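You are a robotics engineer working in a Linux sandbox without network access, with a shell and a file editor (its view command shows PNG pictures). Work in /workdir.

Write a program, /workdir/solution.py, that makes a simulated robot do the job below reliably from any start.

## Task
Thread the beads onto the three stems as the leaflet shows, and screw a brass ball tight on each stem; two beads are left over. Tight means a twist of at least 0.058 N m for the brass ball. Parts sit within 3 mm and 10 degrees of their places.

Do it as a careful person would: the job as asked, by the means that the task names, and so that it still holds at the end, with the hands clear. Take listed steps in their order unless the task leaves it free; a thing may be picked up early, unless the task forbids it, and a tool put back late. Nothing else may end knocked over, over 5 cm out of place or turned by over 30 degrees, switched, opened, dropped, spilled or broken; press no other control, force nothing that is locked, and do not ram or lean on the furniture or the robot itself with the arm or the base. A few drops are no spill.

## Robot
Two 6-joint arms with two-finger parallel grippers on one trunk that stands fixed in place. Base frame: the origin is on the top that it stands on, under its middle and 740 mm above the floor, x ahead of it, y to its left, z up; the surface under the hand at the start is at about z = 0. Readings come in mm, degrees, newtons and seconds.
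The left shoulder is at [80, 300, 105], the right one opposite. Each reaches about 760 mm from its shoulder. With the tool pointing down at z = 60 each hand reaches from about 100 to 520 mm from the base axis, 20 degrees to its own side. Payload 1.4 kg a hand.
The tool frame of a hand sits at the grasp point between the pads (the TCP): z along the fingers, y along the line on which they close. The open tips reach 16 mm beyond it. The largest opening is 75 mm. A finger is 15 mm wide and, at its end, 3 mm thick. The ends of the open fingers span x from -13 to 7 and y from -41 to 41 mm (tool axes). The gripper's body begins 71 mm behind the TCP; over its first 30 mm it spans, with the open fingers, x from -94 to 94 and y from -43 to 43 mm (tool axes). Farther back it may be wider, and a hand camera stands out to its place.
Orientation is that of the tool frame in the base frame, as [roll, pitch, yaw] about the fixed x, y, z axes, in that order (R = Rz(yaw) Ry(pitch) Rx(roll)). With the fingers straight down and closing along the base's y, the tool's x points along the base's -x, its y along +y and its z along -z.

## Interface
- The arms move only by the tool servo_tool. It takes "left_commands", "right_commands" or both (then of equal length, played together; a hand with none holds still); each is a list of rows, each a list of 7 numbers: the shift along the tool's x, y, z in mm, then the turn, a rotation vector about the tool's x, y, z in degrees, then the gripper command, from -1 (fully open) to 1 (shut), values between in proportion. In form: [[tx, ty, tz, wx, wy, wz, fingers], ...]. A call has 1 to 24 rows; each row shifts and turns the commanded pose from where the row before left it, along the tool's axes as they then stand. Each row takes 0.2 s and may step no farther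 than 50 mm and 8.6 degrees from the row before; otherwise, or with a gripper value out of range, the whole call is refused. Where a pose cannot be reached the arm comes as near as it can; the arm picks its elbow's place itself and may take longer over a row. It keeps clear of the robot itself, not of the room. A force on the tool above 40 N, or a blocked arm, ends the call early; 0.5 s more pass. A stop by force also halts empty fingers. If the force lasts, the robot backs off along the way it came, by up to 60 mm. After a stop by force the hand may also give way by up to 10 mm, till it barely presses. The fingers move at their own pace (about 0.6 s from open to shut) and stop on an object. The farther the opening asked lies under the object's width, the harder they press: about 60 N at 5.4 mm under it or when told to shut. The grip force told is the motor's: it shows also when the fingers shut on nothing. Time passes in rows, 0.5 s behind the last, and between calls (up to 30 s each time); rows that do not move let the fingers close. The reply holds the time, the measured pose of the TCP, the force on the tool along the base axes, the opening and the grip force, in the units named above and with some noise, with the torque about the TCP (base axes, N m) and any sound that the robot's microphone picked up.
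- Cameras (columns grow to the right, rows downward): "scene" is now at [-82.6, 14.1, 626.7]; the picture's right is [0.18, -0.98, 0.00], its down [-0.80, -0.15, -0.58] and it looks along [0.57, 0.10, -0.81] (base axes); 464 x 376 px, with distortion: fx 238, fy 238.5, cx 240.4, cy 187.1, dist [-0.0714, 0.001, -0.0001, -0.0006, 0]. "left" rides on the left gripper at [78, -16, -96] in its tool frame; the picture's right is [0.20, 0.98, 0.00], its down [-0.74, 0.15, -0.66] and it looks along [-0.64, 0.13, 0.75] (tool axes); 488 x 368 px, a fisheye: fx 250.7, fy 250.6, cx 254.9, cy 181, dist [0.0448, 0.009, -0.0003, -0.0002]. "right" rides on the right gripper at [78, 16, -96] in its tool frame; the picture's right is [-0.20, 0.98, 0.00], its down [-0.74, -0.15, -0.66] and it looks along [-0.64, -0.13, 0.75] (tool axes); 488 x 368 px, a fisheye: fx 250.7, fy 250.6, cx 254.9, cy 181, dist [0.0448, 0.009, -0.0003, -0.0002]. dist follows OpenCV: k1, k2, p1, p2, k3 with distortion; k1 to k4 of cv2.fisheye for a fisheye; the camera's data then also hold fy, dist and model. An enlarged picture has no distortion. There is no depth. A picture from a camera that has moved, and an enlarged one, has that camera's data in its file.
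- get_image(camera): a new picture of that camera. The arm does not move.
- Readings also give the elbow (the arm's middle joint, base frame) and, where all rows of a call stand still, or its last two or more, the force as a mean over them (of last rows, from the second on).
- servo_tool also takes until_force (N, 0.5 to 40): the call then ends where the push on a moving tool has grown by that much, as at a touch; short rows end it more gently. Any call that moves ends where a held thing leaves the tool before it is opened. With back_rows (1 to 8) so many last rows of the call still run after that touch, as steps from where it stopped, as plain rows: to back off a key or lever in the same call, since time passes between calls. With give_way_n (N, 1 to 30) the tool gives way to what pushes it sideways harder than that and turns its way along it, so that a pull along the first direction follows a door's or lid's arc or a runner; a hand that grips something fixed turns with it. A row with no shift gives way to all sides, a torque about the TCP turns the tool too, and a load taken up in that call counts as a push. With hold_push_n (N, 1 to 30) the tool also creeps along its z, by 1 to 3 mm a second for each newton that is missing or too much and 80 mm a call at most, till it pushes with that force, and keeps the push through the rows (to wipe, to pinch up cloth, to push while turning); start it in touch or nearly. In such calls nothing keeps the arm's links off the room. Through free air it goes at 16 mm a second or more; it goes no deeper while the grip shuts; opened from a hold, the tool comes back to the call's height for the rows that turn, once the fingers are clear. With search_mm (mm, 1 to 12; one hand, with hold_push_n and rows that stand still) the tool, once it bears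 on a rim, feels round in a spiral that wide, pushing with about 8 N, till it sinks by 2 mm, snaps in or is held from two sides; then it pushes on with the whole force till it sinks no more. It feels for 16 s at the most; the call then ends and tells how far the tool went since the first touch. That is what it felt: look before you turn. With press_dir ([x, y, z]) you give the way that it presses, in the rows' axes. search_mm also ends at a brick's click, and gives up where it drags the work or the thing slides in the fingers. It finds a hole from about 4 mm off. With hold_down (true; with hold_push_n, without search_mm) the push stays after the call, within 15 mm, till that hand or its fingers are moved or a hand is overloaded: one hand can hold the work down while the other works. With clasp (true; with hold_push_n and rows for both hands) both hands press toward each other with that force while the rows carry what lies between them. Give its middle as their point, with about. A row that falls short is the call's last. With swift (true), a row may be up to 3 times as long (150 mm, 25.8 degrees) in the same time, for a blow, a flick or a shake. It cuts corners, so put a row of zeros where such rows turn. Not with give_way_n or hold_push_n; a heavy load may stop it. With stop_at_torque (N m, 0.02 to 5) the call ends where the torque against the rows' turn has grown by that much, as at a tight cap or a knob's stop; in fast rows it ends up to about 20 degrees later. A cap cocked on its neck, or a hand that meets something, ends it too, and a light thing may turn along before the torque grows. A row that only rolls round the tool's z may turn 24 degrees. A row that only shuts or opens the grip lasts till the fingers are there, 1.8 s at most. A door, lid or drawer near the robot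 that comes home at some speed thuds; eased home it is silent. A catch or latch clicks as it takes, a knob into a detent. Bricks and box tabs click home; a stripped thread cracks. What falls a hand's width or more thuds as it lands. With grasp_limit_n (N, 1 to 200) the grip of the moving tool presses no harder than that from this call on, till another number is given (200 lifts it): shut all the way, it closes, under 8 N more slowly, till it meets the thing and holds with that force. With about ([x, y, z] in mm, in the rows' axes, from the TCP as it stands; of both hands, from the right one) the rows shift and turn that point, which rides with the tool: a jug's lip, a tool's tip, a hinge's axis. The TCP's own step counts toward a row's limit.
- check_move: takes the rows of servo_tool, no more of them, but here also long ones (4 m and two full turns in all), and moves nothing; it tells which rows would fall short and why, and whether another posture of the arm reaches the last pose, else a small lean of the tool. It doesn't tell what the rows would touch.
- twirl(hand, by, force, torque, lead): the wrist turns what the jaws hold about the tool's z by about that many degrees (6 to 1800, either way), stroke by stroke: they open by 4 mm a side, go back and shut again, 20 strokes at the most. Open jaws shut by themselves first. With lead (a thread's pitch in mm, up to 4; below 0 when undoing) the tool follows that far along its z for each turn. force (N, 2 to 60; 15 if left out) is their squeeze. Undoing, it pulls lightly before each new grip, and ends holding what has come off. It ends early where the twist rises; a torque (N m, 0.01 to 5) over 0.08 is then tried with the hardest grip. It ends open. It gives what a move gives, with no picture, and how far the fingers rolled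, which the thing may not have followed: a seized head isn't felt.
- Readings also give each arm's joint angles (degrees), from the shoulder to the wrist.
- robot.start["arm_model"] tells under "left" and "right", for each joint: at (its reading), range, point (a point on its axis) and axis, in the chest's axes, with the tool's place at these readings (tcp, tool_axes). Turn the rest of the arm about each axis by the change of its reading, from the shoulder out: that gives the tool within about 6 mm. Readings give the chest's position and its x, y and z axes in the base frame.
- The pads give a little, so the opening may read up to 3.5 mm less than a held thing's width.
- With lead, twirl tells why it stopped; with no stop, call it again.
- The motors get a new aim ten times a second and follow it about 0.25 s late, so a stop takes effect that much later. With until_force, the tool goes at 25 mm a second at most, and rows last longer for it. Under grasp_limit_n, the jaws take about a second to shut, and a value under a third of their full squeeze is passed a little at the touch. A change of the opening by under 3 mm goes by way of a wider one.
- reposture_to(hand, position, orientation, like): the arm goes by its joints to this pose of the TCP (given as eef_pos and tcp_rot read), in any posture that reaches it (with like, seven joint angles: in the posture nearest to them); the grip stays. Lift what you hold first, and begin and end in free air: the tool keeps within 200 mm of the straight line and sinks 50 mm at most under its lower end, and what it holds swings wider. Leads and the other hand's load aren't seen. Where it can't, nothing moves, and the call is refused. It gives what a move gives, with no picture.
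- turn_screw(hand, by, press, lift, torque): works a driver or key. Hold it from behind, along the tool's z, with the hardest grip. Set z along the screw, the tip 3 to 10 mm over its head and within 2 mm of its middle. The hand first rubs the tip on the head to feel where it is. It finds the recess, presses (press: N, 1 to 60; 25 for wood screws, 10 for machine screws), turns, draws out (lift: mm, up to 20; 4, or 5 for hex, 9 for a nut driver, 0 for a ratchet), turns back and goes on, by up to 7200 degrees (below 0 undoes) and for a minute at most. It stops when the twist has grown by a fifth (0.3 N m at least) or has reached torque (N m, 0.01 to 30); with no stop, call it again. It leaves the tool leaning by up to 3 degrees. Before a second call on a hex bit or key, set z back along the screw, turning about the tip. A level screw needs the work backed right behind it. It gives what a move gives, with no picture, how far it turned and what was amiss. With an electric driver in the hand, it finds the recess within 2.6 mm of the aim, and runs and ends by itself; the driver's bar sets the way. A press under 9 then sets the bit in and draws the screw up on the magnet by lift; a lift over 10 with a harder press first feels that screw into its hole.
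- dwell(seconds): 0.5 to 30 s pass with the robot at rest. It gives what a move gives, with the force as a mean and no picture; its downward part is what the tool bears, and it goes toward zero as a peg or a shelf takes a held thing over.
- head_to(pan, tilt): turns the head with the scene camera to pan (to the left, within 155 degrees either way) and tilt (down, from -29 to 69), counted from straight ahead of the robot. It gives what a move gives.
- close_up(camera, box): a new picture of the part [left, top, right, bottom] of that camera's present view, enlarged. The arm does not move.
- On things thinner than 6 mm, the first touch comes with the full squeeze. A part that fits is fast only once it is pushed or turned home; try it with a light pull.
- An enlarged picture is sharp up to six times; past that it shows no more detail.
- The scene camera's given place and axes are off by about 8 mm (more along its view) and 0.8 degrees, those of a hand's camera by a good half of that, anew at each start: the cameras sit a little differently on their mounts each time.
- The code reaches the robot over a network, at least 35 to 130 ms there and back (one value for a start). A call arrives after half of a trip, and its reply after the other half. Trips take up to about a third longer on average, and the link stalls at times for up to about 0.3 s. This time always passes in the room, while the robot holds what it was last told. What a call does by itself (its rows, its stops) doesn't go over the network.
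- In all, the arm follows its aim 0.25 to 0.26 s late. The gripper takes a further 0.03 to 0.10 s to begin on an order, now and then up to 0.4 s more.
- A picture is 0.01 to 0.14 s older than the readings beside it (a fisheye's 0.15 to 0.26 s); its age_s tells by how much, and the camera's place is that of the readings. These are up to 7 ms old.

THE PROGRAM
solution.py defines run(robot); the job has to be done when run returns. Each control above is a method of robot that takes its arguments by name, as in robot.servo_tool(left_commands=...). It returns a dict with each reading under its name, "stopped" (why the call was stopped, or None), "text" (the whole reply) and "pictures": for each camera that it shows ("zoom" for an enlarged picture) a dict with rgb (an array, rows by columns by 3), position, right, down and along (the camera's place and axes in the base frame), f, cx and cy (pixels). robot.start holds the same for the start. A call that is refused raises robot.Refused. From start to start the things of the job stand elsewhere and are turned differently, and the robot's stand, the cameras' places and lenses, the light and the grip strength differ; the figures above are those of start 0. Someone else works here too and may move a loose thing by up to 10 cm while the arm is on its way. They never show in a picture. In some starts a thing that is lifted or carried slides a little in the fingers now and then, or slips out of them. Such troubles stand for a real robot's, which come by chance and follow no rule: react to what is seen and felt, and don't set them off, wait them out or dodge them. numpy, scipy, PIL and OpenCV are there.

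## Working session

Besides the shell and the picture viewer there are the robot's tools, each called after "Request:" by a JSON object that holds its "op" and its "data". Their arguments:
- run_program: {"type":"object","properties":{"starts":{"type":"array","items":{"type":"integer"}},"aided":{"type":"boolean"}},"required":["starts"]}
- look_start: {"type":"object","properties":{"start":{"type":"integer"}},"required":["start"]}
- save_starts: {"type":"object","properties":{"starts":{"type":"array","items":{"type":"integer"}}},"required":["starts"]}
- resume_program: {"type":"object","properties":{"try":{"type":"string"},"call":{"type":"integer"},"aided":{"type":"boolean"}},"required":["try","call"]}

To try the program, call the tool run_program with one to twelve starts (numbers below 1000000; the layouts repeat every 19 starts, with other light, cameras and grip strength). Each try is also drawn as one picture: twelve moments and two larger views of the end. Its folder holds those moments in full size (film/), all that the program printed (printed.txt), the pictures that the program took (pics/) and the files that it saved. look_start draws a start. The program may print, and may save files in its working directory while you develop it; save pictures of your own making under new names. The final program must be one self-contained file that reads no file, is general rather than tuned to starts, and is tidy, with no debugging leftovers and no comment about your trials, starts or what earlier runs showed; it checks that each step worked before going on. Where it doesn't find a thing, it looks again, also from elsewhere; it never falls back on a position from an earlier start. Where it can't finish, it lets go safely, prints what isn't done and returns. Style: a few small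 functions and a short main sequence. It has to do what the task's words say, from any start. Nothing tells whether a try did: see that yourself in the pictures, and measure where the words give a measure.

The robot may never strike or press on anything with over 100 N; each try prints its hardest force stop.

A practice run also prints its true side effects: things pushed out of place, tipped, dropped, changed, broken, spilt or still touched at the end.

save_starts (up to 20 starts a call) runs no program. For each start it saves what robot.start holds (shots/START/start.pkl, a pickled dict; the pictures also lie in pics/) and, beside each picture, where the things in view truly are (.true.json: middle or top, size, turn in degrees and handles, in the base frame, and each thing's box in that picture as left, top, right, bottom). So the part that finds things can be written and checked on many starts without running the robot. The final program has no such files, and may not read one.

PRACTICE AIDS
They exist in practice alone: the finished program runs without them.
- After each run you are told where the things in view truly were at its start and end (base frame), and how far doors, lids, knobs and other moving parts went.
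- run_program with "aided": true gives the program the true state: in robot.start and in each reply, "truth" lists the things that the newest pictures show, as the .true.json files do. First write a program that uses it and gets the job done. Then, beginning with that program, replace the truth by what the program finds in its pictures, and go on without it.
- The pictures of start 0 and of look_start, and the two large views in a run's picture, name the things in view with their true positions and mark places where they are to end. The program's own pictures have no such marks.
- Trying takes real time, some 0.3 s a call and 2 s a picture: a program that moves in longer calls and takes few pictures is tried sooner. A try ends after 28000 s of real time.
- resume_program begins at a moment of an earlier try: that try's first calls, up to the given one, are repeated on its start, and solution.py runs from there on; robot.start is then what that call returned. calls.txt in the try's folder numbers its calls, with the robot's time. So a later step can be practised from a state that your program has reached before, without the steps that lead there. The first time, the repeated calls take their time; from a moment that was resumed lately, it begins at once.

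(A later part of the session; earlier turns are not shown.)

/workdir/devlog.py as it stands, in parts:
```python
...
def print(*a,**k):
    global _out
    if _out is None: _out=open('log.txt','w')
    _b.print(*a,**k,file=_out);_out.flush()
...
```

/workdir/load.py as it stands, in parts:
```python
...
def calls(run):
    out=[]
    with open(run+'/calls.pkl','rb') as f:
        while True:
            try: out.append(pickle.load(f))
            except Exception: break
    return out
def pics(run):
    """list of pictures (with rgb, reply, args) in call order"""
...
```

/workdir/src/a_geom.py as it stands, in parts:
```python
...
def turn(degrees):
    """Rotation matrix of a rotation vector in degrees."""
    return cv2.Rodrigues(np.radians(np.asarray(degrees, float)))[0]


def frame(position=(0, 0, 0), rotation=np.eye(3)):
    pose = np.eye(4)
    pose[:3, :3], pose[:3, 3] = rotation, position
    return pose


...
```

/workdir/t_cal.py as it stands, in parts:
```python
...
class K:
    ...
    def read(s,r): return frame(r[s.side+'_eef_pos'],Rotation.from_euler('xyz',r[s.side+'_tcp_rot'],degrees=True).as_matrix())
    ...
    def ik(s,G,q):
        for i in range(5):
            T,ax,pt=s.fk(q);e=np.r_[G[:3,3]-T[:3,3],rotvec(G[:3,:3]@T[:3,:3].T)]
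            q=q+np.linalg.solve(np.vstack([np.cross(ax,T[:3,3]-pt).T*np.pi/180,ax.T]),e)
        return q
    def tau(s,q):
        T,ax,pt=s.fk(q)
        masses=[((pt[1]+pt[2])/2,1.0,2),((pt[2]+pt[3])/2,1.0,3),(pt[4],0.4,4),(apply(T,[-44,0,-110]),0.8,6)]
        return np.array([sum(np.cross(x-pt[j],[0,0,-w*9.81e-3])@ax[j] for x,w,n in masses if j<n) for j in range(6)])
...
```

```bash
cd /workdir; ls; ls runs; cat src/a_geom.py; cat src/b_track.py
```

```text
base.py
basefits.pkl
basefits2.pkl
devlog.py
fitbase0.py
fitbase1.py
fitbase2.py
kin.py
kinfit.py
load.py
mont.py
pics
runs
shots
solution.py
src
start0
t_cal.py
v
002_start1
003_start0
004_start1
004_start11
004_start13
004_start14
004_start15
004_start18
004_start2
004_start3
004_start4
004_start5
004_start7
004_start9
005_start0
006_start0
007_start20
007_start30
007_start33
008_start19
009_start19
009_start21
009_start24
009_start25
import itertools

import cv2
import numpy as np
from scipy.spatial.transform import Rotation

X_AXIS, Y_AXIS, UP = np.eye(3)


def unit(v):
    return v / np.maximum(np.linalg.norm(v, axis=-1, keepdims=True), 1e-9)


def turn(degrees):
    """Rotation matrix of a rotation vector in degrees."""
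    return cv2.Rodrigues(np.radians(np.asarray(degrees, float)))[0]


def frame(position=(0, 0, 0), rotation=np.eye(3)):
    pose = np.eye(4)
    pose[:3, :3], pose[:3, 3] = rotation, position
    return pose


def apply(pose, points):
    return np.asarray(points) @ pose[:3, :3].T + pose[:3, 3]


def shifted(pose, by):
    return frame(pose[:3, 3] + by, pose[:3, :3])


def rotvec(rotation):
    return Rotation.from_matrix(rotation).as_rotvec(degrees=True)


def angle(a, b):
    return np.degrees(np.arccos(np.clip(unit(a) @ unit(b), -1, 1)))


def swing(a, b):
    """The shortest rotation that takes direction a to direction b."""
    return turn(unit(np.cross(a, b) + [1e-7, 0, 0]) * angle(a, b))


def lathe(profile, n=48):
    """Points of a solid of revolution about z; profile holds (radius, z) pairs."""
    a = np.linspace(0, 2 * np.pi, n, endpoint=False)
    return np.vstack([np.c_[r * np.cos(a), r * np.sin(a), np.full(n, z)] for r, z in profile])


def arc(radius, height, start=-90, stop=90, n=25, centre=(0, 0)):
    a = np.radians(np.linspace(start, stop, n))
    return np.c_[radius * np.cos(a), height * np.sin(a)] + centre


def rounded(corners, radius):
    ball = lathe(arc(radius, radius, n=7), 12)
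    return (np.asarray(corners, float)[:, None] + ball).reshape(-1, 3)


def box(x, y, z):
    return np.array(list(itertools.product(x, y, z)), float)


def jacobian(function, x, step=1e-3):
    y = function(x)
    return y, np.column_stack([(function(x + step * e) - y) / step for e in np.eye(len(x))])


def camera_pose(picture):
    axes = np.column_stack([picture["right"], picture["down"], picture["along"]])
    return frame(picture["position"], Rotation.from_matrix(axes).as_matrix())


def project(picture, points):
    """Pixels of points that are given in the camera's frame."""
    x, y, z = np.moveaxis(np.asarray(points, float), -1, 0)
    side = np.maximum(np.hypot(x, y), 1e-9)
    if picture.get("model") == "fisheye":
        a = np.arctan2(side, z)
        scale = a * np.polyval([*picture["dist"][::-1], 1], a * a) / side
    else:
        z = np.maximum(z, 1)
        k1, k2 = picture.get("dist", (0, 0))[:2]
        scale = np.polyval([k2, k1, 1], np.minimum(side / z, 1.6) ** 2) / z
    return np.stack([picture["cx"] + picture["f"] * x * scale,
                     picture["cy"] + picture.get("fy", picture["f"]) * y * scale], -1)


def sample(image, pixels):
    pixels = pixels.astype(np.float32)
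    return cv2.remap(image, pixels[..., 0], pixels[..., 1], cv2.INTER_LINEAR, borderMode=cv2.BORDER_REPLICATE)


def log_colours(picture, blur=0.8):
    return cv2.GaussianBlur(np.log(picture["rgb"].astype(np.float32) + 12), (0, 0), blur)


def cover(picture, solids):
    """Mask of the pixels that these convex solids (points in the camera's frame) take up."""
    mask = np.zeros(picture["rgb"].shape[:2], np.uint8)
    for points in solids:
        cv2.fillConvexPoly(mask, cv2.convexHull(np.clip(project(picture, points), -9000, 9000).astype(np.int32)), 1)
    return mask


def outline(picture, points, pose, hidden, spacing):
    """Visible samples along a convex solid's silhouette: their places on it, pixels and outward normals."""
    pixels = project(picture, apply(pose, points))
    a = cv2.convexHull(pixels.astype(np.float32), returnPoints=False).ravel()
    b = np.roll(a, -1)
    sides = pixels[b] - pixels[a]
    lengths = np.linalg.norm(sides, axis=1)
    ends = np.cumsum(lengths)
    at = np.arange(spacing / 2, ends[-1], max(spacing, ends[-1] / 400))
    k = np.searchsorted(ends, at)
    places = points[b[k]] + ((ends[k] - at) / lengths[k])[:, None] * (points[a[k]] - points[b[k]])
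    pixels = project(picture, apply(pose, places))
    column, row = np.round(pixels).astype(int).T
    seen = (column > 2) & (row > 2) & (column < hidden.shape[1] - 3) & (row < hidden.shape[0] - 3)
    seen[seen] = hidden[row[seen], column[seen]] == 0
    return places[seen], pixels[seen], unit(sides[k] @ [[0, -1], [1, 0]])[seen]


def edge_strength(image, pixels, normals, offsets, step):
    """How clear an edge lies at these offsets along the normals; step(inside, outside) rates two colours."""
    def colours(shift):
        line = pixels[:, None] + normals[:, None] * (offsets + shift)[:, None]
        along = (normals @ [[0, 1], [-1, 0]])[:, None]
        return sum(sample(image, line + s * along) for s in (-2, 0, 2)) / 3
    return step(colours(-0.75), colours(0.75))


def darker(inside, outside):
    return np.maximum((outside - inside).mean(-1), 0)


def differs(inside, outside):
    return np.linalg.norm(outside - inside, axis=-1) * 0.6


def best_guess(strength, offsets, slopes, spread):
    """Annealed random search for the change of state that lays most samples on edges."""
    rng = np.random.default_rng(0)
    mean, rows = np.zeros(len(spread)), np.arange(len(strength))
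    for _ in range(8):
        guesses = rng.multivariate_normal(mean, spread, 500, method="eigh")
        moves = guesses @ slopes.T
        width = max(0.25 * np.median(moves.std(0)) / (offsets[1] - offsets[0]), 0.5)
        soft = cv2.GaussianBlur(strength, (0, 1), width)
        scores = soft[rows, np.clip(np.searchsorted(offsets, moves), 0, len(offsets) - 1)].sum(1)
        best = guesses[np.argsort(-scores)[:40]]
        mean, spread = best.mean(0), 0.8 * np.cov(best.T) + 0.2 * spread
    return mean


def track(picture, solids, place, state, spread, reaches, spacing=5):
    """Fit a state so that the silhouettes of solids lie on the picture's edges.

    solids holds (points, step) pairs; place(state) gives their poses in the camera's frame and
    hide(state) a mask for each. state and spread are the prior's mean and covariance.
    Returns the new state, its covariance and, for each solid, the share of its outline that was found.
    """
    image, start, stiffness = log_colours(picture), state, np.linalg.inv(spread)
    for reach in reaches:
        poses, masks = place(state, True)
        lines = [outline(picture, s[0], p, m, spacing) for s, p, m in zip(solids, poses, masks)]
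        owner = np.concatenate([np.full(len(line[0]), i) for i, line in enumerate(lines)])
        if len(owner) < 10:
            return start, spread, np.zeros(len(solids))
        pixels, normals = (np.vstack([line[k] for line in lines]) for k in (1, 2))
        offsets = np.arange(-reach, reach + 0.01, 0.25 if reach < 10 else 0.5)
        strength = np.vstack([edge_strength(image, *line[1:], offsets, s[1]) for s, line in zip(solids, lines) if len(line[0])])

        def moves(x):
            now = np.vstack([project(picture, apply(p, line[0])) for p, line in zip(place(x, False), lines)])
            return ((now - pixels) * normals).sum(1)
        slopes = jacobian(moves, state)[1]
        if reach > 4:
            limit = np.linalg.inv(stiffness + slopes.T @ slopes / len(slopes) * (3 / reach) ** 2)
            state = state + best_guess(np.float32(strength / (strength + 0.08)), offsets, slopes, limit)
            continue
        peak = np.clip(strength.argmax(1), 1, len(offsets) - 2)
        before, top, after = (strength[np.arange(len(peak)), peak + k] for k in (-1, 0, 1))
        found = offsets[peak] + 0.125 * np.clip((after - before) / np.maximum(2 * top - before - after, 1e-6), -1, 1)
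        trust = (top >= np.maximum(before, after)) * np.minimum(top / 0.06, 1) ** 2
        change = np.zeros(len(state))
        for _ in range(6):
            misfit = found - slopes @ change
            weights = trust / (1 + (misfit / (0.25 * reach)) ** 2)
            information = stiffness + slopes.T * weights @ slopes
            change = np.linalg.solve(information, slopes.T @ (weights * found) - stiffness @ (state - start))
        state = state + change
    good = (np.abs(misfit) < 1.2) * (trust > 0.1)
    if DEBUG is not None: DEBUG[:] = [pixels + normals * (slopes @ change)[:, None], good]  #DEV
    return state, np.linalg.inv(information), np.array([good[owner == i].mean() if (owner == i).any() else 0 for i in range(len(solids))])
DEBUG = []  #DEV
```

```bash
cd /workdir; cat t_cal.py; cat base.py; cat devlog.py; cat load.py; cat mont.py
```

```text
from load import *
from mont import mont
import sys,time
exec(open('src/a_geom.py').read()+open('src/b_track.py').read())
np.set_printoptions(precision=2,suppress=True,linewidth=220)
inv=np.linalg.inv
STEMS=[(56,133.5),(0,146),(-56,116.5)]
SLAB=rounded(box((-35.1,35.1),(-87.6,87.6),(14.4,33.6)),2.4)
RODS=[lathe([(1.9,36),(1.9,z-1.5),(0.6,z)],16)+[0,y,0] for y,z in STEMS]
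def fingers(w,m=4): 
    return [np.array([[x,s*y,z] for x,z,y0,y1 in((7+m,16+m,w/2-m,w/2+3+m),(-6-m,16+m,w/2-m,w/2+3+m),(7+m,-40,w/2-m,w/2+19+m),(-58-m,-40,w/2-m,w/2+19+m)) for y in(y0,y1)]) for s in(-1,1)]
class K:
    def __init__(s,st,side):
        m=st['arm_model'][side];use=[0,1,3,4,5,6];chest=np.array([0,0,105.])
        s.at=np.array(m['at'])[use]; s.axis=unit(np.array(m['axis'])[use]);s.point=np.array(m['point'])[use]+chest
        s.tcp=frame(np.array(m['tcp'])+chest,Rotation.from_matrix(np.array(m['tool_axes']).T).as_matrix())
        s.side=side;s.mount=inv(s.read(st))@camera_pose(st['pictures'][side])
    def read(s,r): return frame(r[s.side+'_eef_pos'],Rotation.from_euler('xyz',r[s.side+'_tcp_rot'],degrees=True).as_matrix())
    def fk(s,q):
        T=np.eye(4);ax=[];pt=[]
        for a,p,d in zip(s.axis,s.point,q-s.at):
            ax.append(T[:3,:3]@a);pt.append(apply(T,p));r=turn(a*d);T=T@frame(p-r@p,r)
        return T@s.tcp,np.array(ax),np.array(pt)
    def ik(s,G,q):
        for i in range(5):
            T,ax,pt=s.fk(q);e=np.r_[G[:3,3]-T[:3,3],rotvec(G[:3,:3]@T[:3,:3].T)]
            q=q+np.linalg.solve(np.vstack([np.cross(ax,T[:3,3]-pt).T*np.pi/180,ax.T]),e)
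        return q
    def tau(s,q):
        T,ax,pt=s.fk(q)
        masses=[((pt[1]+pt[2])/2,1.0,2),((pt[2]+pt[3])/2,1.0,3),(pt[4],0.4,4),(apply(T,[-44,0,-110]),0.8,6)]
        return np.array([sum(np.cross(x-pt[j],[0,0,-w*9.81e-3])@ax[j] for x,w,n in masses if j<n) for j in range(6)])
PLAY=float(sys.argv[1]);SAG=float(sys.argv[2])
ALL=[]
for run in sorted(glob.glob('runs/009*')):
  st=calls(run)[0][3];V=[]
  B=np.array(eval(open(run+'/log.txt').readline())['centre']);B[2]=0
  for side in('left','right'):
    k=K(st,side);sig=np.r_[[2]*6,[4]*3,[.5]*3,[1,1,1],np.array([.2,.3,1.5,1.5])*SAG,[PLAY]*6];x=np.zeros(len(sig));P=np.diag(sig**2)
    E=[]
    PP=[p for p in pics(run) if p['kind']=='zoom' and p['cam']==side]
    PP=PP[1:3]+PP[:1]+PP[3:]
    for p in PP:
        rgb(p);r=p['reply'];q=k.ik(k.read(r),np.array(r[side+'_joint angles'])[[0,1,3,4,5,6]]);tau=k.tau(q)
        def cam(x): return shifted(k.fk(q+x[:6]+x[19:]+tau*np.r_[0,x[15:19],0])[0],x[12:15])@k.mount@frame(x[6:9],turn(x[9:12]))
        def place(x,masks):
            T=inv(cam(x))@frame(B)
            if not masks: return [T]*4
            M=cover(p,[apply(inv(k.mount@frame(x[6:9],turn(x[9:12]))),f) for f in fingers(r[side+'_width'])])
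            return [T]*4,[M]*4
        x[19:]=0;P[19:]=0;P[:,19:]=0;P[19:,19:]=np.eye(6)*PLAY**2
        t=time.time()
        x1,P1,sh=track(p,[(SLAB,darker)]+[(r_,differs) for r_ in RODS],place,x,P,(70,25,8,3,2) if not E else (20,8,3,2))
        tip=apply(inv(cam(x1)),B+[0,0,146])-apply(inv(cam(x)),B+[0,0,146])
        ok=sh[0]>0.7
        if ok: E.append(np.r_[cam(x1)[:3,:3]@tip,rotvec(cam(x1)[:3,:3]@cam(x)[:3,:3].T)]);x,P=x1,P1
        if len(sys.argv)>3 and sys.argv[3] in run: print(sh,E[-1] if ok else 'X',round(time.time()-t,2))
        im=p['rgb'][...,::-1].copy()
        for u,gd in zip(*DEBUG): cv2.circle(im,tuple(np.round(u).astype(int)),1,(0,255,0) if gd else (0,0,255),-1)
        V.append(im)
    print(run[-2:],side,len(E),np.sqrt(np.mean(np.square(E[5:]),0)),x[:19]);ALL+=E[5:]
  mont(V,f'v/base{run[-2:]}.png',7,0.55)
print(np.sqrt(np.mean(np.square(ALL),0)),np.median(np.abs(ALL),0))
import numpy as np, cv2, pickle, time, os
from scipy.spatial.transform import Rotation as Rot
np.set_printoptions(precision=2,suppress=True,linewidth=200)
DOWN=np.diag([-1.,1,-1])
def rot(axis,deg): return Rot.from_rotvec(np.radians(deg)*np.asarray(axis,float)).as_matrix()
def pose(yaw,lean=0): return rot([0,0,1],yaw)@rot([0,1,0],-lean)@DOWN
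class Kin:
    def __init__(s,m,chest=(0,0,105)):
        use=[0,1,3,4,5,6]
        s.at=np.array(m['at'])[use]; s.axis=np.array(m['axis'])[use]; s.axis/=np.linalg.norm(s.axis,axis=1)[:,None]
        s.point=np.array(m['point'])[use]+chest; s.range=np.array(m['range'])[use]
        s.tcp=np.array(m['tcp'])+chest; s.R=Rot.from_matrix(np.array(m['tool_axes']).T).as_matrix()
    def fk(s,q):
        R=np.eye(3);t=np.zeros(3);ax=[];pt=[]
        for a,p,d in zip(s.axis,s.point,np.radians(q-s.at)):
            ax.append(R@a);pt.append(R@p+t)
            r=cv2.Rodrigues(a*d)[0]
            t=t+R@(p-r@p);R=R@r
        return R@s.tcp+t,R@s.R,np.array(ax),np.array(pt)
    def ik(s,p,R,q0=None):
        q=s.at.copy() if q0 is None else q0.copy()
        for i in range(60):
            P,Q,ax,pt=s.fk(q)
            e=np.r_[p-P,200*Rot.from_matrix(R@Q.T).as_rotvec()]
            if np.abs(e).max()<0.002: break
            J=np.vstack([np.cross(ax,P-pt).T,200*ax.T])
            d=np.degrees(np.linalg.solve(J.T@J+25*np.eye(6),J.T@e))
            q=q+d*min(1,25/np.abs(d).max())
        return q,np.abs(e).max()
LOG=[]
class Arm:
    def __init__(s,robot,side):
        s.robot=robot;s.side=side;s.kin=Kin(robot.start['arm_model'][side]);s.read(robot.start)
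        s.cp,s.cR=s.p.copy(),s.R.copy();s.grip=-1
    def read(s,r):
        s.r=r
        s.p=np.array(r[s.side+'_eef_pos']);s.R=Rot.from_euler('xyz',r[s.side+'_tcp_rot'],degrees=True).as_matrix()
        s.qr=np.array(r[s.side+'_joint angles'])[[0,1,3,4,5,6]]
        s.q=s.kin.ik(s.p,s.R,s.qr)[0];s.width=r[s.side+'_width'];s.force=np.array(r[s.side+'_ft_force'])
    def rows(s,poses):
        rows=[]
        for p,R in poses:
            rv=Rot.from_matrix(s.cR.T@R).as_rotvec(degrees=True)
            n=max(1,int(np.ceil(max(np.linalg.norm(p-s.cp)/45,np.linalg.norm(rv)/8))))
            d=(p-s.cp)/n;dR=Rot.from_rotvec(rv/n,degrees=True).as_matrix()
            for i in range(n):
                rows.append([*map(float,s.cR.T@d),*map(float,rv/n),float(s.grip)])
                s.cp=s.cp+d;s.cR=s.cR@dR
        return rows
    def play(s,poses,**k):
        rows=s.rows(poses)
        for i in range(0,len(rows),24):
            r=s.robot.servo_tool(**{s.side+'_commands':rows[i:i+24]},**k)
            s.read(r)
            if r['stopped']:
                print('stopped',r['stopped']);s.cp,s.cR=s.p.copy(),s.R.copy();break
        s.qc=s.kin.ik(s.cp,s.cR,s.q)[0]
        return r
    def go(s,p,R,wait=1,**k):
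        return s.play([(np.array(p,float),R)]*(1+wait),**k)
    def goq(s,qs,**k): return s.play([s.kin.fk(q)[:2] for q in qs],**k)
def project(p,X):
    d=np.asarray(X,float)-p['position']
    x,y,z=d@p['right'],d@p['down'],d@p['along']
    if p.get('model')=='fisheye':
        r=np.hypot(x,y);th=np.arctan2(r,z);k=p['dist']
        s=th*(1+k[0]*th**2+k[1]*th**4+k[2]*th**6+k[3]*th**8)/np.maximum(r,1e-9)
        x,y=x*s,y*s
    else:
        x,y=x/z,y/z
        if 'dist' in p:
            r=x*x+y*y;k=p['dist'];s=1+k[0]*r+k[1]*r*r;x,y=x*s,y*s
    return np.stack([p['cx']+p['f']*x,p['cy']+p.get('fy',p['f'])*y],-1)
def zoom(robot,cam,u,w):
    h=w*0.76
    r=robot.close_up(camera=cam,box=[int(round(v)) for v in (u[0]-w,u[1]-h,u[0]+w,u[1]+h)])
    return r
def jgo(A,p,R,wait=2):
    q1,e=A.kin.ik(np.array(p,float),R,A.q)
    q0=A.kin.ik(A.cp,A.cR,A.q)[0]
    n=int(np.abs(q1-q0).max()/6)+1
    A.goq([q0+(q1-q0)*(i+1)/n for i in range(n)]+[q1]*wait)
def handcam(robot,A):
    s=robot.start;p=dict(s['pictures'][A.side]);R0=Rot.from_euler('xyz',s[A.side+'_tcp_rot'],degrees=True).as_matrix()
    D=A.R@R0.T
    p['position']=A.p+D@(p['position']-s[A.side+'_eef_pos'])
    for k in('right','down','along'):p[k]=D@p[k]
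    return p
def frame(robot,cam,p,X,pad=5):
    c=project(p,X);h,w=p['rgb'].shape[:2]
    lo=np.maximum(c.min(0)-pad,0);hi=np.minimum(c.max(0)+pad,[w,h])
    return robot.close_up(camera=cam,box=[int(v) for v in (*lo,*hi)])
# ---- practice-only recording wrapper ----
import builtins as _b, pickle as _pk, time as _t, traceback as _tb
_out=None
def print(*a,**k):
    global _out
    if _out is None: _out=open('log.txt','w')
    _b.print(*a,**k,file=_out);_out.flush()
class _Rec:
    def __init__(s,r):
        s._r=r;s.start=r.start;s.Refused=r.Refused;s.n=0;s.f=open('calls.pkl','wb');s._put('start',{},r.start)
    def _put(s,name,k,r):
        d={a:b for a,b in r.items() if a!='pictures'}
        d['pictures']={c:{a:b for a,b in p.items() if a!='rgb'} for c,p in r.get('pictures',{}).items()}
        _pk.dump((s.n,name,k,d),s.f);s.f.flush()
    def __getattr__(s,name):
        f=getattr(s._r,name)
        def g(**k):
            r=f(**k);s.n+=1;s._put(name,k,r);return r
        return g
_run=run
def run(robot):
    global REC
    t=_t.time();REC=_Rec(robot)
    try: _run(REC)
    except Exception: print(_tb.format_exc());_b.print(_tb.format_exc()[-600:])
    _b.print('real s',round(_t.time()-t),_t.strftime('%H:%M:%S'))
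import pickle,glob,cv2,numpy as np,os
def calls(run):
    out=[]
    with open(run+'/calls.pkl','rb') as f:
        while True:
            try: out.append(pickle.load(f))
            except Exception: break
    return out
def pics(run):
    """list of pictures (with rgb, reply, args) in call order"""
    files={}
    C=calls(run);out=[]
    allf=sorted(glob.glob(run+'/pics/*.png'),key=lambda f:int(os.path.basename(f).split('_')[0]))
    later=[f for f in allf if not os.path.basename(f).startswith('000_')]
    k=0;last={}
    for n,name,a,r in C:
        last={**last,**r};r=last
        for c,p in r['pictures'].items():
            p=dict(p)
            if name=='start': f=f'{run}/pics/000_{c}.png'
            else: f=later[k];k+=1
            p.update(file=f,n=n,cam=a.get('camera',c),reply=r,args=a,kind=c);out.append(p)
    return out
def rgb(p):
    if 'rgb' not in p: p['rgb']=cv2.imread(p['file'])[...,::-1].copy()
    return p
import sys,cv2,numpy as np
def mont(files,out,cols=3,scale=1.0):
    ims=[cv2.imread(f) if isinstance(f,str) else f for f in files]
    if scale!=1: ims=[cv2.resize(i,None,fx=scale,fy=scale,interpolation=cv2.INTER_CUBIC if scale>1 else cv2.INTER_AREA) for i in ims]
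    h=max(i.shape[0] for i in ims);w=max(i.shape[1] for i in ims)
    rows=(len(ims)+cols-1)//cols
    M=np.zeros((rows*h,cols*w,3),np.uint8)
    for k,i in enumerate(ims):
        M[k//cols*h:k//cols*h+i.shape[0],k%cols*w:k%cols*w+i.shape[1]]=i
        if isinstance(files[k],str): cv2.putText(M,files[k].split('/')[-1][:-4],(k%cols*w+3,k//cols*h+14),0,0.45,(255,0,255),1)
    cv2.imwrite(out,M)
if __name__=='__main__':
    mont(sys.argv[4:],sys.argv[1],int(sys.argv[2]),float(sys.argv[3]))
```

View /workdir/start0/pics/000_scene.png

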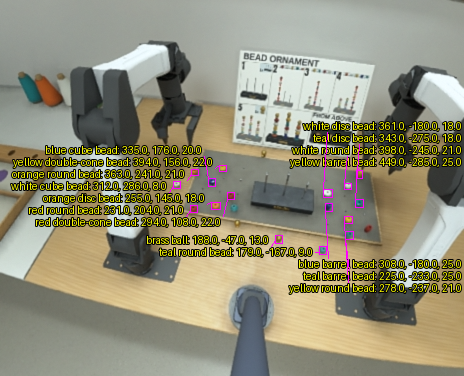

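```bash
cd /workdir; cat solution.py | sed -n 75,140p | head -80; ls runs/007_start20 runs/007_start20/pics; ls v; cat runs/007_start20/log.txt | head -30; cat shots/0/pics/000_scene.true.json | head -50
```

```text
    h=w*0.76
    r=robot.close_up(camera=cam,box=[int(round(v)) for v in (u[0]-w,u[1]-h,u[0]+w,u[1]+h)])
    return r
def jgo(A,p,R,wait=2):
    q1,e=A.kin.ik(np.array(p,float),R,A.q)
    q0=A.kin.ik(A.cp,A.cR,A.q)[0]
    n=int(np.abs(q1-q0).max()/6)+1
    A.goq([q0+(q1-q0)*(i+1)/n for i in range(n)]+[q1]*wait)
def handcam(robot,A):
    s=robot.start;p=dict(s['pictures'][A.side]);R0=Rot.from_euler('xyz',s[A.side+'_tcp_rot'],degrees=True).as_matrix()
    D=A.R@R0.T
    p['position']=A.p+D@(p['position']-s[A.side+'_eef_pos'])
    for k in('right','down','along'):p[k]=D@p[k]
    return p
def frame(robot,cam,p,X,pad=5):
    c=project(p,X);h,w=p['rgb'].shape[:2]
    lo=np.maximum(c.min(0)-pad,0);hi=np.minimum(c.max(0)+pad,[w,h])
    return robot.close_up(camera=cam,box=[int(v) for v in (*lo,*hi)])
def run(robot):
    L=Arm(robot,'left');R=Arm(robot,'right')
    T={t['name']:t for t in robot.start['truth']}
    robot.head_to(pan=0,tilt=-20);robot.get_image(camera='scene')
    rng=np.random.default_rng(0)
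    for A,s in ((L,1),(R,-1)):
        jgo(A,[60+270*.5,s*(300+270*.87),220],pose(s*60,20))
        robot.get_image(camera=A.side)
    B=None
    for A,s in ((L,1),(R,-1)):
        jgo(A,[300,s*300,220],pose(0,30))
        if B is None:
            jgo(A,[260,60,230],pose(-40,30))
            for t in robot.get_image(camera='left')['truth']:
                if 'base' in t['name']: B=np.array(t['centre']);print(t)
            if B is None:
                jgo(A,[330,0,230],pose(-40,45))
                for t in robot.get_image(camera='left')['truth']:
                    if 'base' in t['name']: B=np.array(t['centre']);print(t)
        B[2]=0
        X=[B+[a,b,z] for a,b,z in [(a,b,z) for a in (-45,45) for b in (-100,100) for z in (12,32)]+[(0,b,150) for b in (-60,0,60)]]
        n=0
        while n<14:
            az=rng.uniform(-30,120)*s;d=rng.uniform(20,200);z=rng.uniform(60,220) if d>150 else rng.uniform(185,230)
            P=B+[-d*np.cos(np.radians(az)),d*np.sin(np.radians(az)),z]
            Rr=pose(-az+rng.uniform(-20,20),rng.uniform(5,40))
            q,e=A.kin.ik(P,Rr)
            if e>1 or (q<A.kin.range[:,0]+4).any() or (q>A.kin.range[:,1]-4).any() or np.hypot(P[0]-60,P[1]-s*300)<200 or P[0]<150: continue
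            q2,e=A.kin.ik(np.r_[P[:2],max(P[2],200)],Rr)
            if e>1 or q2[3]>87: continue
            n+=1
            jgo(A,np.r_[P[:2],max(P[2],200)],Rr)
            if P[2]<200: A.go(P,Rr,2)
            frame(robot,A.side,handcam(robot,A),X,15)
            if P[2]<200: A.go(np.r_[P[:2],200],Rr,0)
        jgo(A,[300,s*300,220],pose(0,30))
# ---- practice-only recording wrapper ----
import builtins as _b, pickle as _pk, time as _t, traceback as _tb
_out=None
def print(*a,**k):
    global _out
    if _out is None: _out=open('log.txt','w')
    _b.print(*a,**k,file=_out);_out.flush()
class _Rec:
    def __init__(s,r):
        s._r=r;s.start=r.start;s.Refused=r.Refused;s.n=0;s.f=open('calls.pkl','wb');s._put('start',{},r.start)
    def _put(s,name,k,r):
        d={a:b for a,b in r.items() if a!='pictures'}
runs/007_start20:
calls.pkl
calls.txt
film
film.png
pics
printed.txt
solution.py

runs/007_start20/pics:
000_left.json
000_left.png
000_right.json
000_right.png
000_scene.json
000_scene.png
005_scene.json
005_scene.png
006_zoom.json
006_zoom.png
007_zoom.json
007_zoom.png
008_zoom.json
008_zoom.png
009_zoom.json
009_zoom.png
010_zoom.json
010_zoom.png
011_zoom.json
011_zoom.png
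a.png
b.png
base19.png
base21.png
base24.png
base25.png
{"time_s": 0.0, "things": [{"name": "orange disc bead", "centre": [255.0, 145.0, 18.0], "size": [25.0, 25.0, 11.0], "yaw": -90.0, "tilt": 0, "foot_top_z": [12.0, 23.0], "box": [211, 202, 220, 209]}, {"name": "teal round bead", "centre": [179.0, -167.0, 9.0], "size": [21.0, 21.0, 18.0], "yaw": 103.0, "tilt": 180, "foot_top_z": [0.0, 18.0], "box": [319, 246, 326, 254]}, {"name": "yellow barrel bead", "centre": [449.0, -285.0, 25.0], "size": [16.0, 16.0, 25.0], "yaw": 148.0, "tilt": 0, "foot_top_z": [12.0, 37.0], "box": [356, 170, 362, 178]}, {"name": "white round bead", "centre": [398.0, -245.0, 21.0], "size": [21.0, 21.0, 18.0], "yaw": -123.0, "tilt": 0, "foot_top_z": [12.0, 30.0], "box": [344, 183, 351, 189]}, {"name": "red double-cone bead", "centre": [294.0, 108.0, 22.0], "size": [22.0, 22.0, 19.0], "yaw": -169.0, "tilt": 0, "foot_top_z": [12.0, 31.0], "box": [227, 192, 234, 199]}, {"name": "blue barrel bead", "centre": [308.0, -180.0, 25.0], "size": [16.0, 16.0, 25.0], "yaw": -90.0, "tilt": 0, "foot_top_z": [12.0, 37.0], "box": [325, 203, 332, 211]}, {"name": "white cube bead", "centre": [312.0, 286.0, 8.0], "size": [16.0, 16.0, 16.0], "yaw": 131.0, "tilt": 0, "foot_top_z": [0.0, 16.0], "box": [173, 181, 180, 188]}, {"name": "red round bead", "centre": [231.0, 204.0, 21.0], "size": [21.0, 21.0, 18.0], "yaw": -177.0, "tilt": 0, "foot_top_z": [12.0, 30.0], "box": [190, 205, 197, 212]}, {"name": "teal barrel bead", "centre": [225.0, -233.0, 25.0], "size": [16.0, 16.0, 25.0], "yaw": 24.0, "tilt": 0, "foot_top_z": [12.0, 37.0], "box": [345, 231, 353, 239]}, {"name": "yellow double-cone bead", "centre": [394.0, 156.0, 22.0], "size": [22.0, 22.0, 19.0], "yaw": 9.0, "tilt": 0, "foot_top_z": [12.0, 31.0], "box": [219, 165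, 226, 171]}, {"name": "teal disc bead", "centre": [343.0, -275.0, 18.0], "size": [25.0, 25.0, 11.0], "yaw": -115.0, "tilt": 0, "foot_top_z": [12.0, 23.0], "box": [355, 199, 363, 207]}, {"name": "blue cube bead", "centre": [335.0, 176.0, 20.0], "size": [16.0, 16.0, 16.0], "yaw": -101.0, "tilt": 0, "foot_top_z": [12.0, 28.0], "box": [208, 178, 215, 186]}, {"name": "yellow round bead", "centre": [278.0, -237.0, 21.0], "size": [21.0, 21.0, 18.0], "yaw": 23.0, "tilt": 0, "foot_top_z": [12.0, 30.0], "box": [344, 216, 352, 223]}, {"name": "white disc bead", "centre": [361.0, -180.0, 18.0], "size": [25.0, 25.0, 11.0], "yaw": -90.0, "tilt": 0, "foot_top_z": [12.0, 23.0], "box": [323, 189, 332, 197]}, {"name": "orange round bead", "centre": [363.0, 241.0, 21.0], "size": [21.0, 21.0, 18.0], "yaw": -86.0, "tilt": 0, "foot_top_z": [12.0, 30.0], "box": [191, 169, 198, 175]}, {"name": "brass ball", "centre": [188.0, -47.0, 13.0], "size": [18.0, 18.0, 26.0], "yaw": 0.0, "tilt": 0, "foot_top_z": [0.0, 26.0], "box": [275, 235, 282, 243]}]}cat: runs/007_start20/log.txt: No such file or directory
```

```bash
cd /workdir; cat runs/008_start19/calls.txt | cut -c1-150 | head -50; python3 - <<'E'
from load import *
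for p in pics('runs/008_start19'): print(p['n'],p['file'][-14:],p['cam'],round(p['f']),p['args'],p['reply'].get('left_width'),p['reply'].get('right_width'))
E
```

```text
1 2.6 s servo_tool
2 6.1 s servo_tool
3 6.2 s get_image
4 6.2 s close_up
5 6.3 s close_up
6 10.6 s servo_tool
7 10.7 s get_image
8 10.7 s close_up
9 10.8 s close_up
10 12.7 s servo_tool
11 12.8 s get_image
12 12.8 s close_up
13 12.9 s close_up
14 17.2 s servo_tool
15 17.3 s get_image
16 17.3 s close_up
17 17.4 s close_up
18 17.4 s get_image
19 19.0 s servo_tool
20 19.0 s get_image
21 19.1 s close_up
22 21.3 s servo_tool
23 21.3 s get_image
24 21.3 s close_up
25 22.9 s servo_tool
26 22.9 s get_image
27 23.0 s close_up
28 26.3 s servo_tool
29 28.2 s servo_tool
30 28.3 s get_image
31 28.3 s close_up
32 31.3 s servo_tool
33 31.3 s get_image
34 31.4 s close_up
35 35.9 s servo_tool
36 36.0 s get_image
37 36.0 s close_up
38 39.4 s servo_tool
39 39.4 s get_image
40 39.5 s close_up
41 41.2 s servo_tool
42 44.0 s servo_tool
43 47.8 s servo_tool
44 47.8 s get_image
45 47.9 s close_up
46 51.0 s servo_tool
47 51.1 s get_image
48 51.1 s close_up
49 55.9 s servo_tool
50 55.9 s get_image
0 /000_scene.png scene 238 {} 75.0 74.9
0 /000_right.png right 251 {} 75.0 74.9
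0 s/000_left.png left 251 {} 75.0 74.9
3 /004_scene.png scene 238 {'camera': 'scene'} 75.0 74.9
4 s/005_zoom.png scene 654 {'camera': 'scene', 'box': [95, 53, 255, 175]} 75.0 74.9
5 s/006_zoom.png scene 1379 {'camera': 'scene', 'box': [156, 84, 234, 143]} 75.0 74.9
7 /008_scene.png scene 238 {'camera': 'scene'} 75.0 74.9
8 s/009_zoom.png scene 655 {'camera': 'scene', 'box': [96, 54, 256, 175]} 75.0 74.9
9 s/010_zoom.png scene 1381 {'camera': 'scene', 'box': [157, 85, 235, 144]} 75.0 74.9
11 /012_scene.png scene 238 {'camera': 'scene'} 0.2 74.9
12 s/013_zoom.png scene 655 {'camera': 'scene', 'box': [97, 54, 257, 175]} 0.2 74.9
13 s/014_zoom.png scene 1381 {'camera': 'scene', 'box': [157, 85, 235, 144]} 0.2 74.9
15 /016_scene.png scene 238 {'camera': 'scene'} 0.2 74.9
16 s/017_zoom.png scene 657 {'camera': 'scene', 'box': [98, 60, 258, 181]} 0.2 74.9
17 s/018_zoom.png scene 1384 {'camera': 'scene', 'box': [159, 91, 237, 150]} 0.2 74.9
18 s/019_left.png left 251 {'camera': 'left'} 0.2 74.9
20 s/021_left.png left 251 {'camera': 'left'} 0.2 74.9
21 s/022_zoom.png left 1427 {'camera': 'left', 'box': [212, 129, 296, 193]} 0.2 74.9
23 s/024_left.png left 251 {'camera': 'left'} 38.1 74.9
24 s/025_zoom.png left 833 {'camera': 'left', 'box': [184, 108, 324, 214]} 38.1 74.9
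26 s/028_left.png left 251 {'camera': 'left'} 52.2 74.9
27 s/029_zoom.png left 833 {'camera': 'left', 'box': [184, 108, 324, 214]} 52.2 74.9
30 s/033_left.png left 251 {'camera': 'left'} 74.9 74.9
31 s/034_zoom.png left 530 {'camera': 'left', 'box': [130, 0, 313, 167]} 74.9 74.9
33 s/036_left.png left 251 {'camera': 'left'} 74.9 74.9
34 s/037_zoom.png left 546 {'camera': 'left', 'box': [150, 42, 344, 184]} 74.9 74.9
36 s/040_left.png left 251 {'camera': 'left'} 74.9 74.9
37 s/041_zoom.png left 517 {'camera': 'left', 'box': [196, 0, 311, 200]} 74.9 74.9
39 s/043_left.png left 251 {'camera': 'left'} 74.9 74.9
40 s/044_zoom.png left 462 {'camera': 'left', 'box': [136, 37, 360, 259]} 74.9 74.9
44 /050_right.png right 251 {'camera': 'right'} 74.9 74.9
45 s/051_zoom.png right 519 {'camera': 'right', 'box': [199, 0, 385, 164]} 74.9 74.9
47 /053_right.png right 251 {'camera': 'right'} 74.9 74.9
48 s/054_zoom.png right 546 {'camera': 'right', 'box': [162, 45, 357, 188]} 74.9 74.9
50 /057_right.png right 251 {'camera': 'right'} 74.9 74.9
51 s/058_zoom.png right 534 {'camera': 'right', 'box': [206, 0, 317, 192]} 74.9 74.9
53 /060_right.png right 251 {'camera': 'right'} 74.9 74.9
54 s/061_zoom.png right 461 {'camera': 'right', 'box': [144, 35, 368, 255]} 74.9 74.9
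```

```bash
cd /workdir; P=runs/008_start19/pics; python3 mont.py v/a.png 3 1 $P/021_left.png $P/022_zoom.png $P/025_zoom.png $P/029_zoom.png $P/033_left.png $P/018_zoom.png
```

```text
(no output)
```

View /workdir/v/a.png

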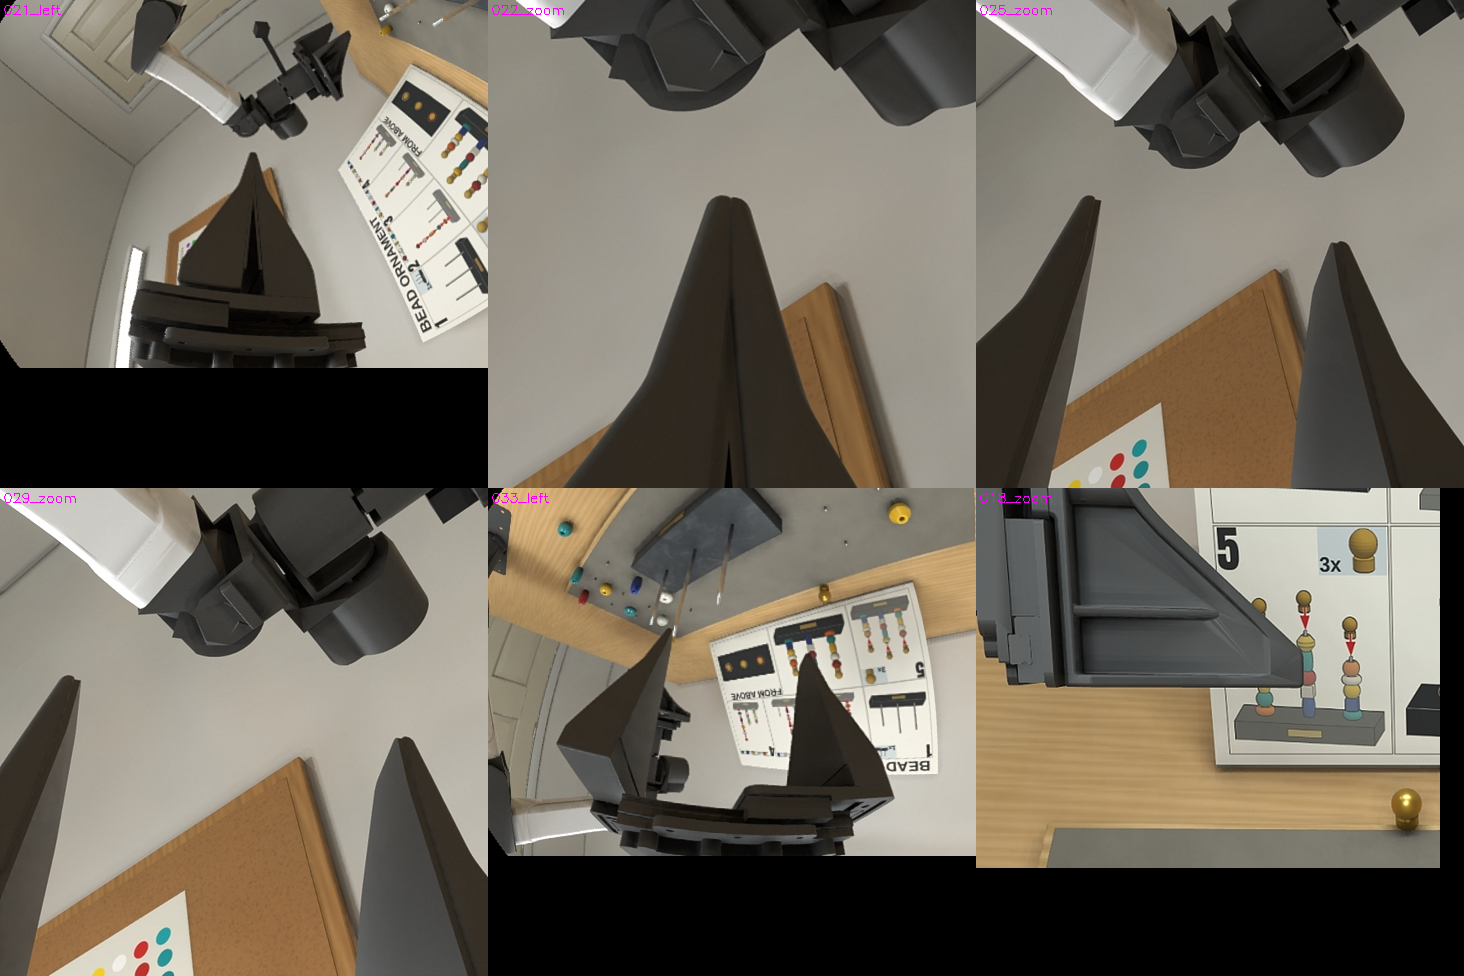

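```bash
cd /workdir; cat > t_joint.py <<'E'
from load import *
import sys
sys.argv=['',0.15,0]
src=open('t_cal.py').read().split('PLAY=')[0]
exec(src)
for run in sorted(glob.glob('runs/009*')):
  C=calls(run);st=C[0][3]
  for side in('left','right'):
    k=K(st,side);T=k.read(st);qc=k.ik(T,np.array(st[side+'_joint angles'])[[0,1,3,4,5,6]]);D=[];sg=np.zeros(6)
    for n,name,a,r in C[1:]:
        if name=='servo_tool' and side+'_commands' in a:
            rows=a[side+'_commands']
            for row in rows:
                T=T@frame(row[:3],turn(row[3:6]));q2=k.ik(T,qc);sg=np.clip(sg+(q2-qc)/0.6,-1,1);qc=q2
            q=k.ik(k.read(r),np.array(r[side+'_joint angles'])[[0,1,3,4,5,6]])
            if r['stopped']: print('stop');break
            if np.abs(rows[-1][:6]).max()<1e-3: D.append(np.r_[q-qc,sg,k.tau(q)])
    D=np.array(D);out=[]
    for j in range(6):
        A=np.c_[np.ones(len(D)),D[:,6+j]]
        c=np.linalg.lstsq(A,D[:,j],rcond=None)[0];out.append([*c,(D[:,j]-A@c).std()])
    print(run[-2:],side,len(D));print(np.array(out).T)
E
python3 t_joint.py
```

```text
19 left 26
[[ 0.09 -0.25  0.59 -0.29  0.18  0.04]
 [-0.44 -0.66 -1.07 -0.84 -0.79 -0.8 ]
 [ 0.19  0.4   0.33  0.27  0.32  0.37]]
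19 right 20
[[-0.14 -0.16  0.58 -0.18  0.06 -0.2 ]
 [-0.23 -0.63 -1.17 -1.13 -0.76 -0.81]
 [ 0.25  0.28  0.23  0.24  0.26  0.36]]
21 left 24
[[ 0.09 -0.05  0.25 -0.05  0.18  0.06]
 [-0.32 -0.71 -0.96 -0.91 -0.7  -0.63]
 [ 0.14  0.26  0.33  0.31  0.25  0.31]]
21 right 24
[[ 0.    0.03  0.08  0.13  0.15  0.01]
 [-0.25 -0.73 -0.89 -0.97 -0.72 -0.58]
 [ 0.24  0.36  0.23  0.26  0.3   0.36]]
24 left 24
[[ 0.11 -0.06  0.18 -0.01  0.29  0.17]
 [-0.34 -0.89 -1.05 -0.86 -0.71 -0.85]
 [ 0.17  0.31  0.27  0.32  0.3   0.17]]
24 right 21
[[-0.1  -0.08  0.24  0.1   0.01 -0.24]
 [-0.33 -0.69 -1.08 -0.86 -0.84 -0.71]
 [ 0.14  0.23  0.24  0.19  0.35  0.23]]
25 left 23
[[ 0.13 -0.07  0.33 -0.01  0.19  0.  ]
 [-0.39 -0.76 -1.03 -0.88 -0.84 -0.73]
 [ 0.17  0.23  0.28  0.23  0.21  0.24]]
25 right 25
[[ 0.06  0.18  0.03  0.03  0.12  0.03]
 [-0.26 -0.77 -0.93 -0.82 -0.69 -0.66]
 [ 0.21  0.36  0.28  0.22  0.21  0.26]]
```

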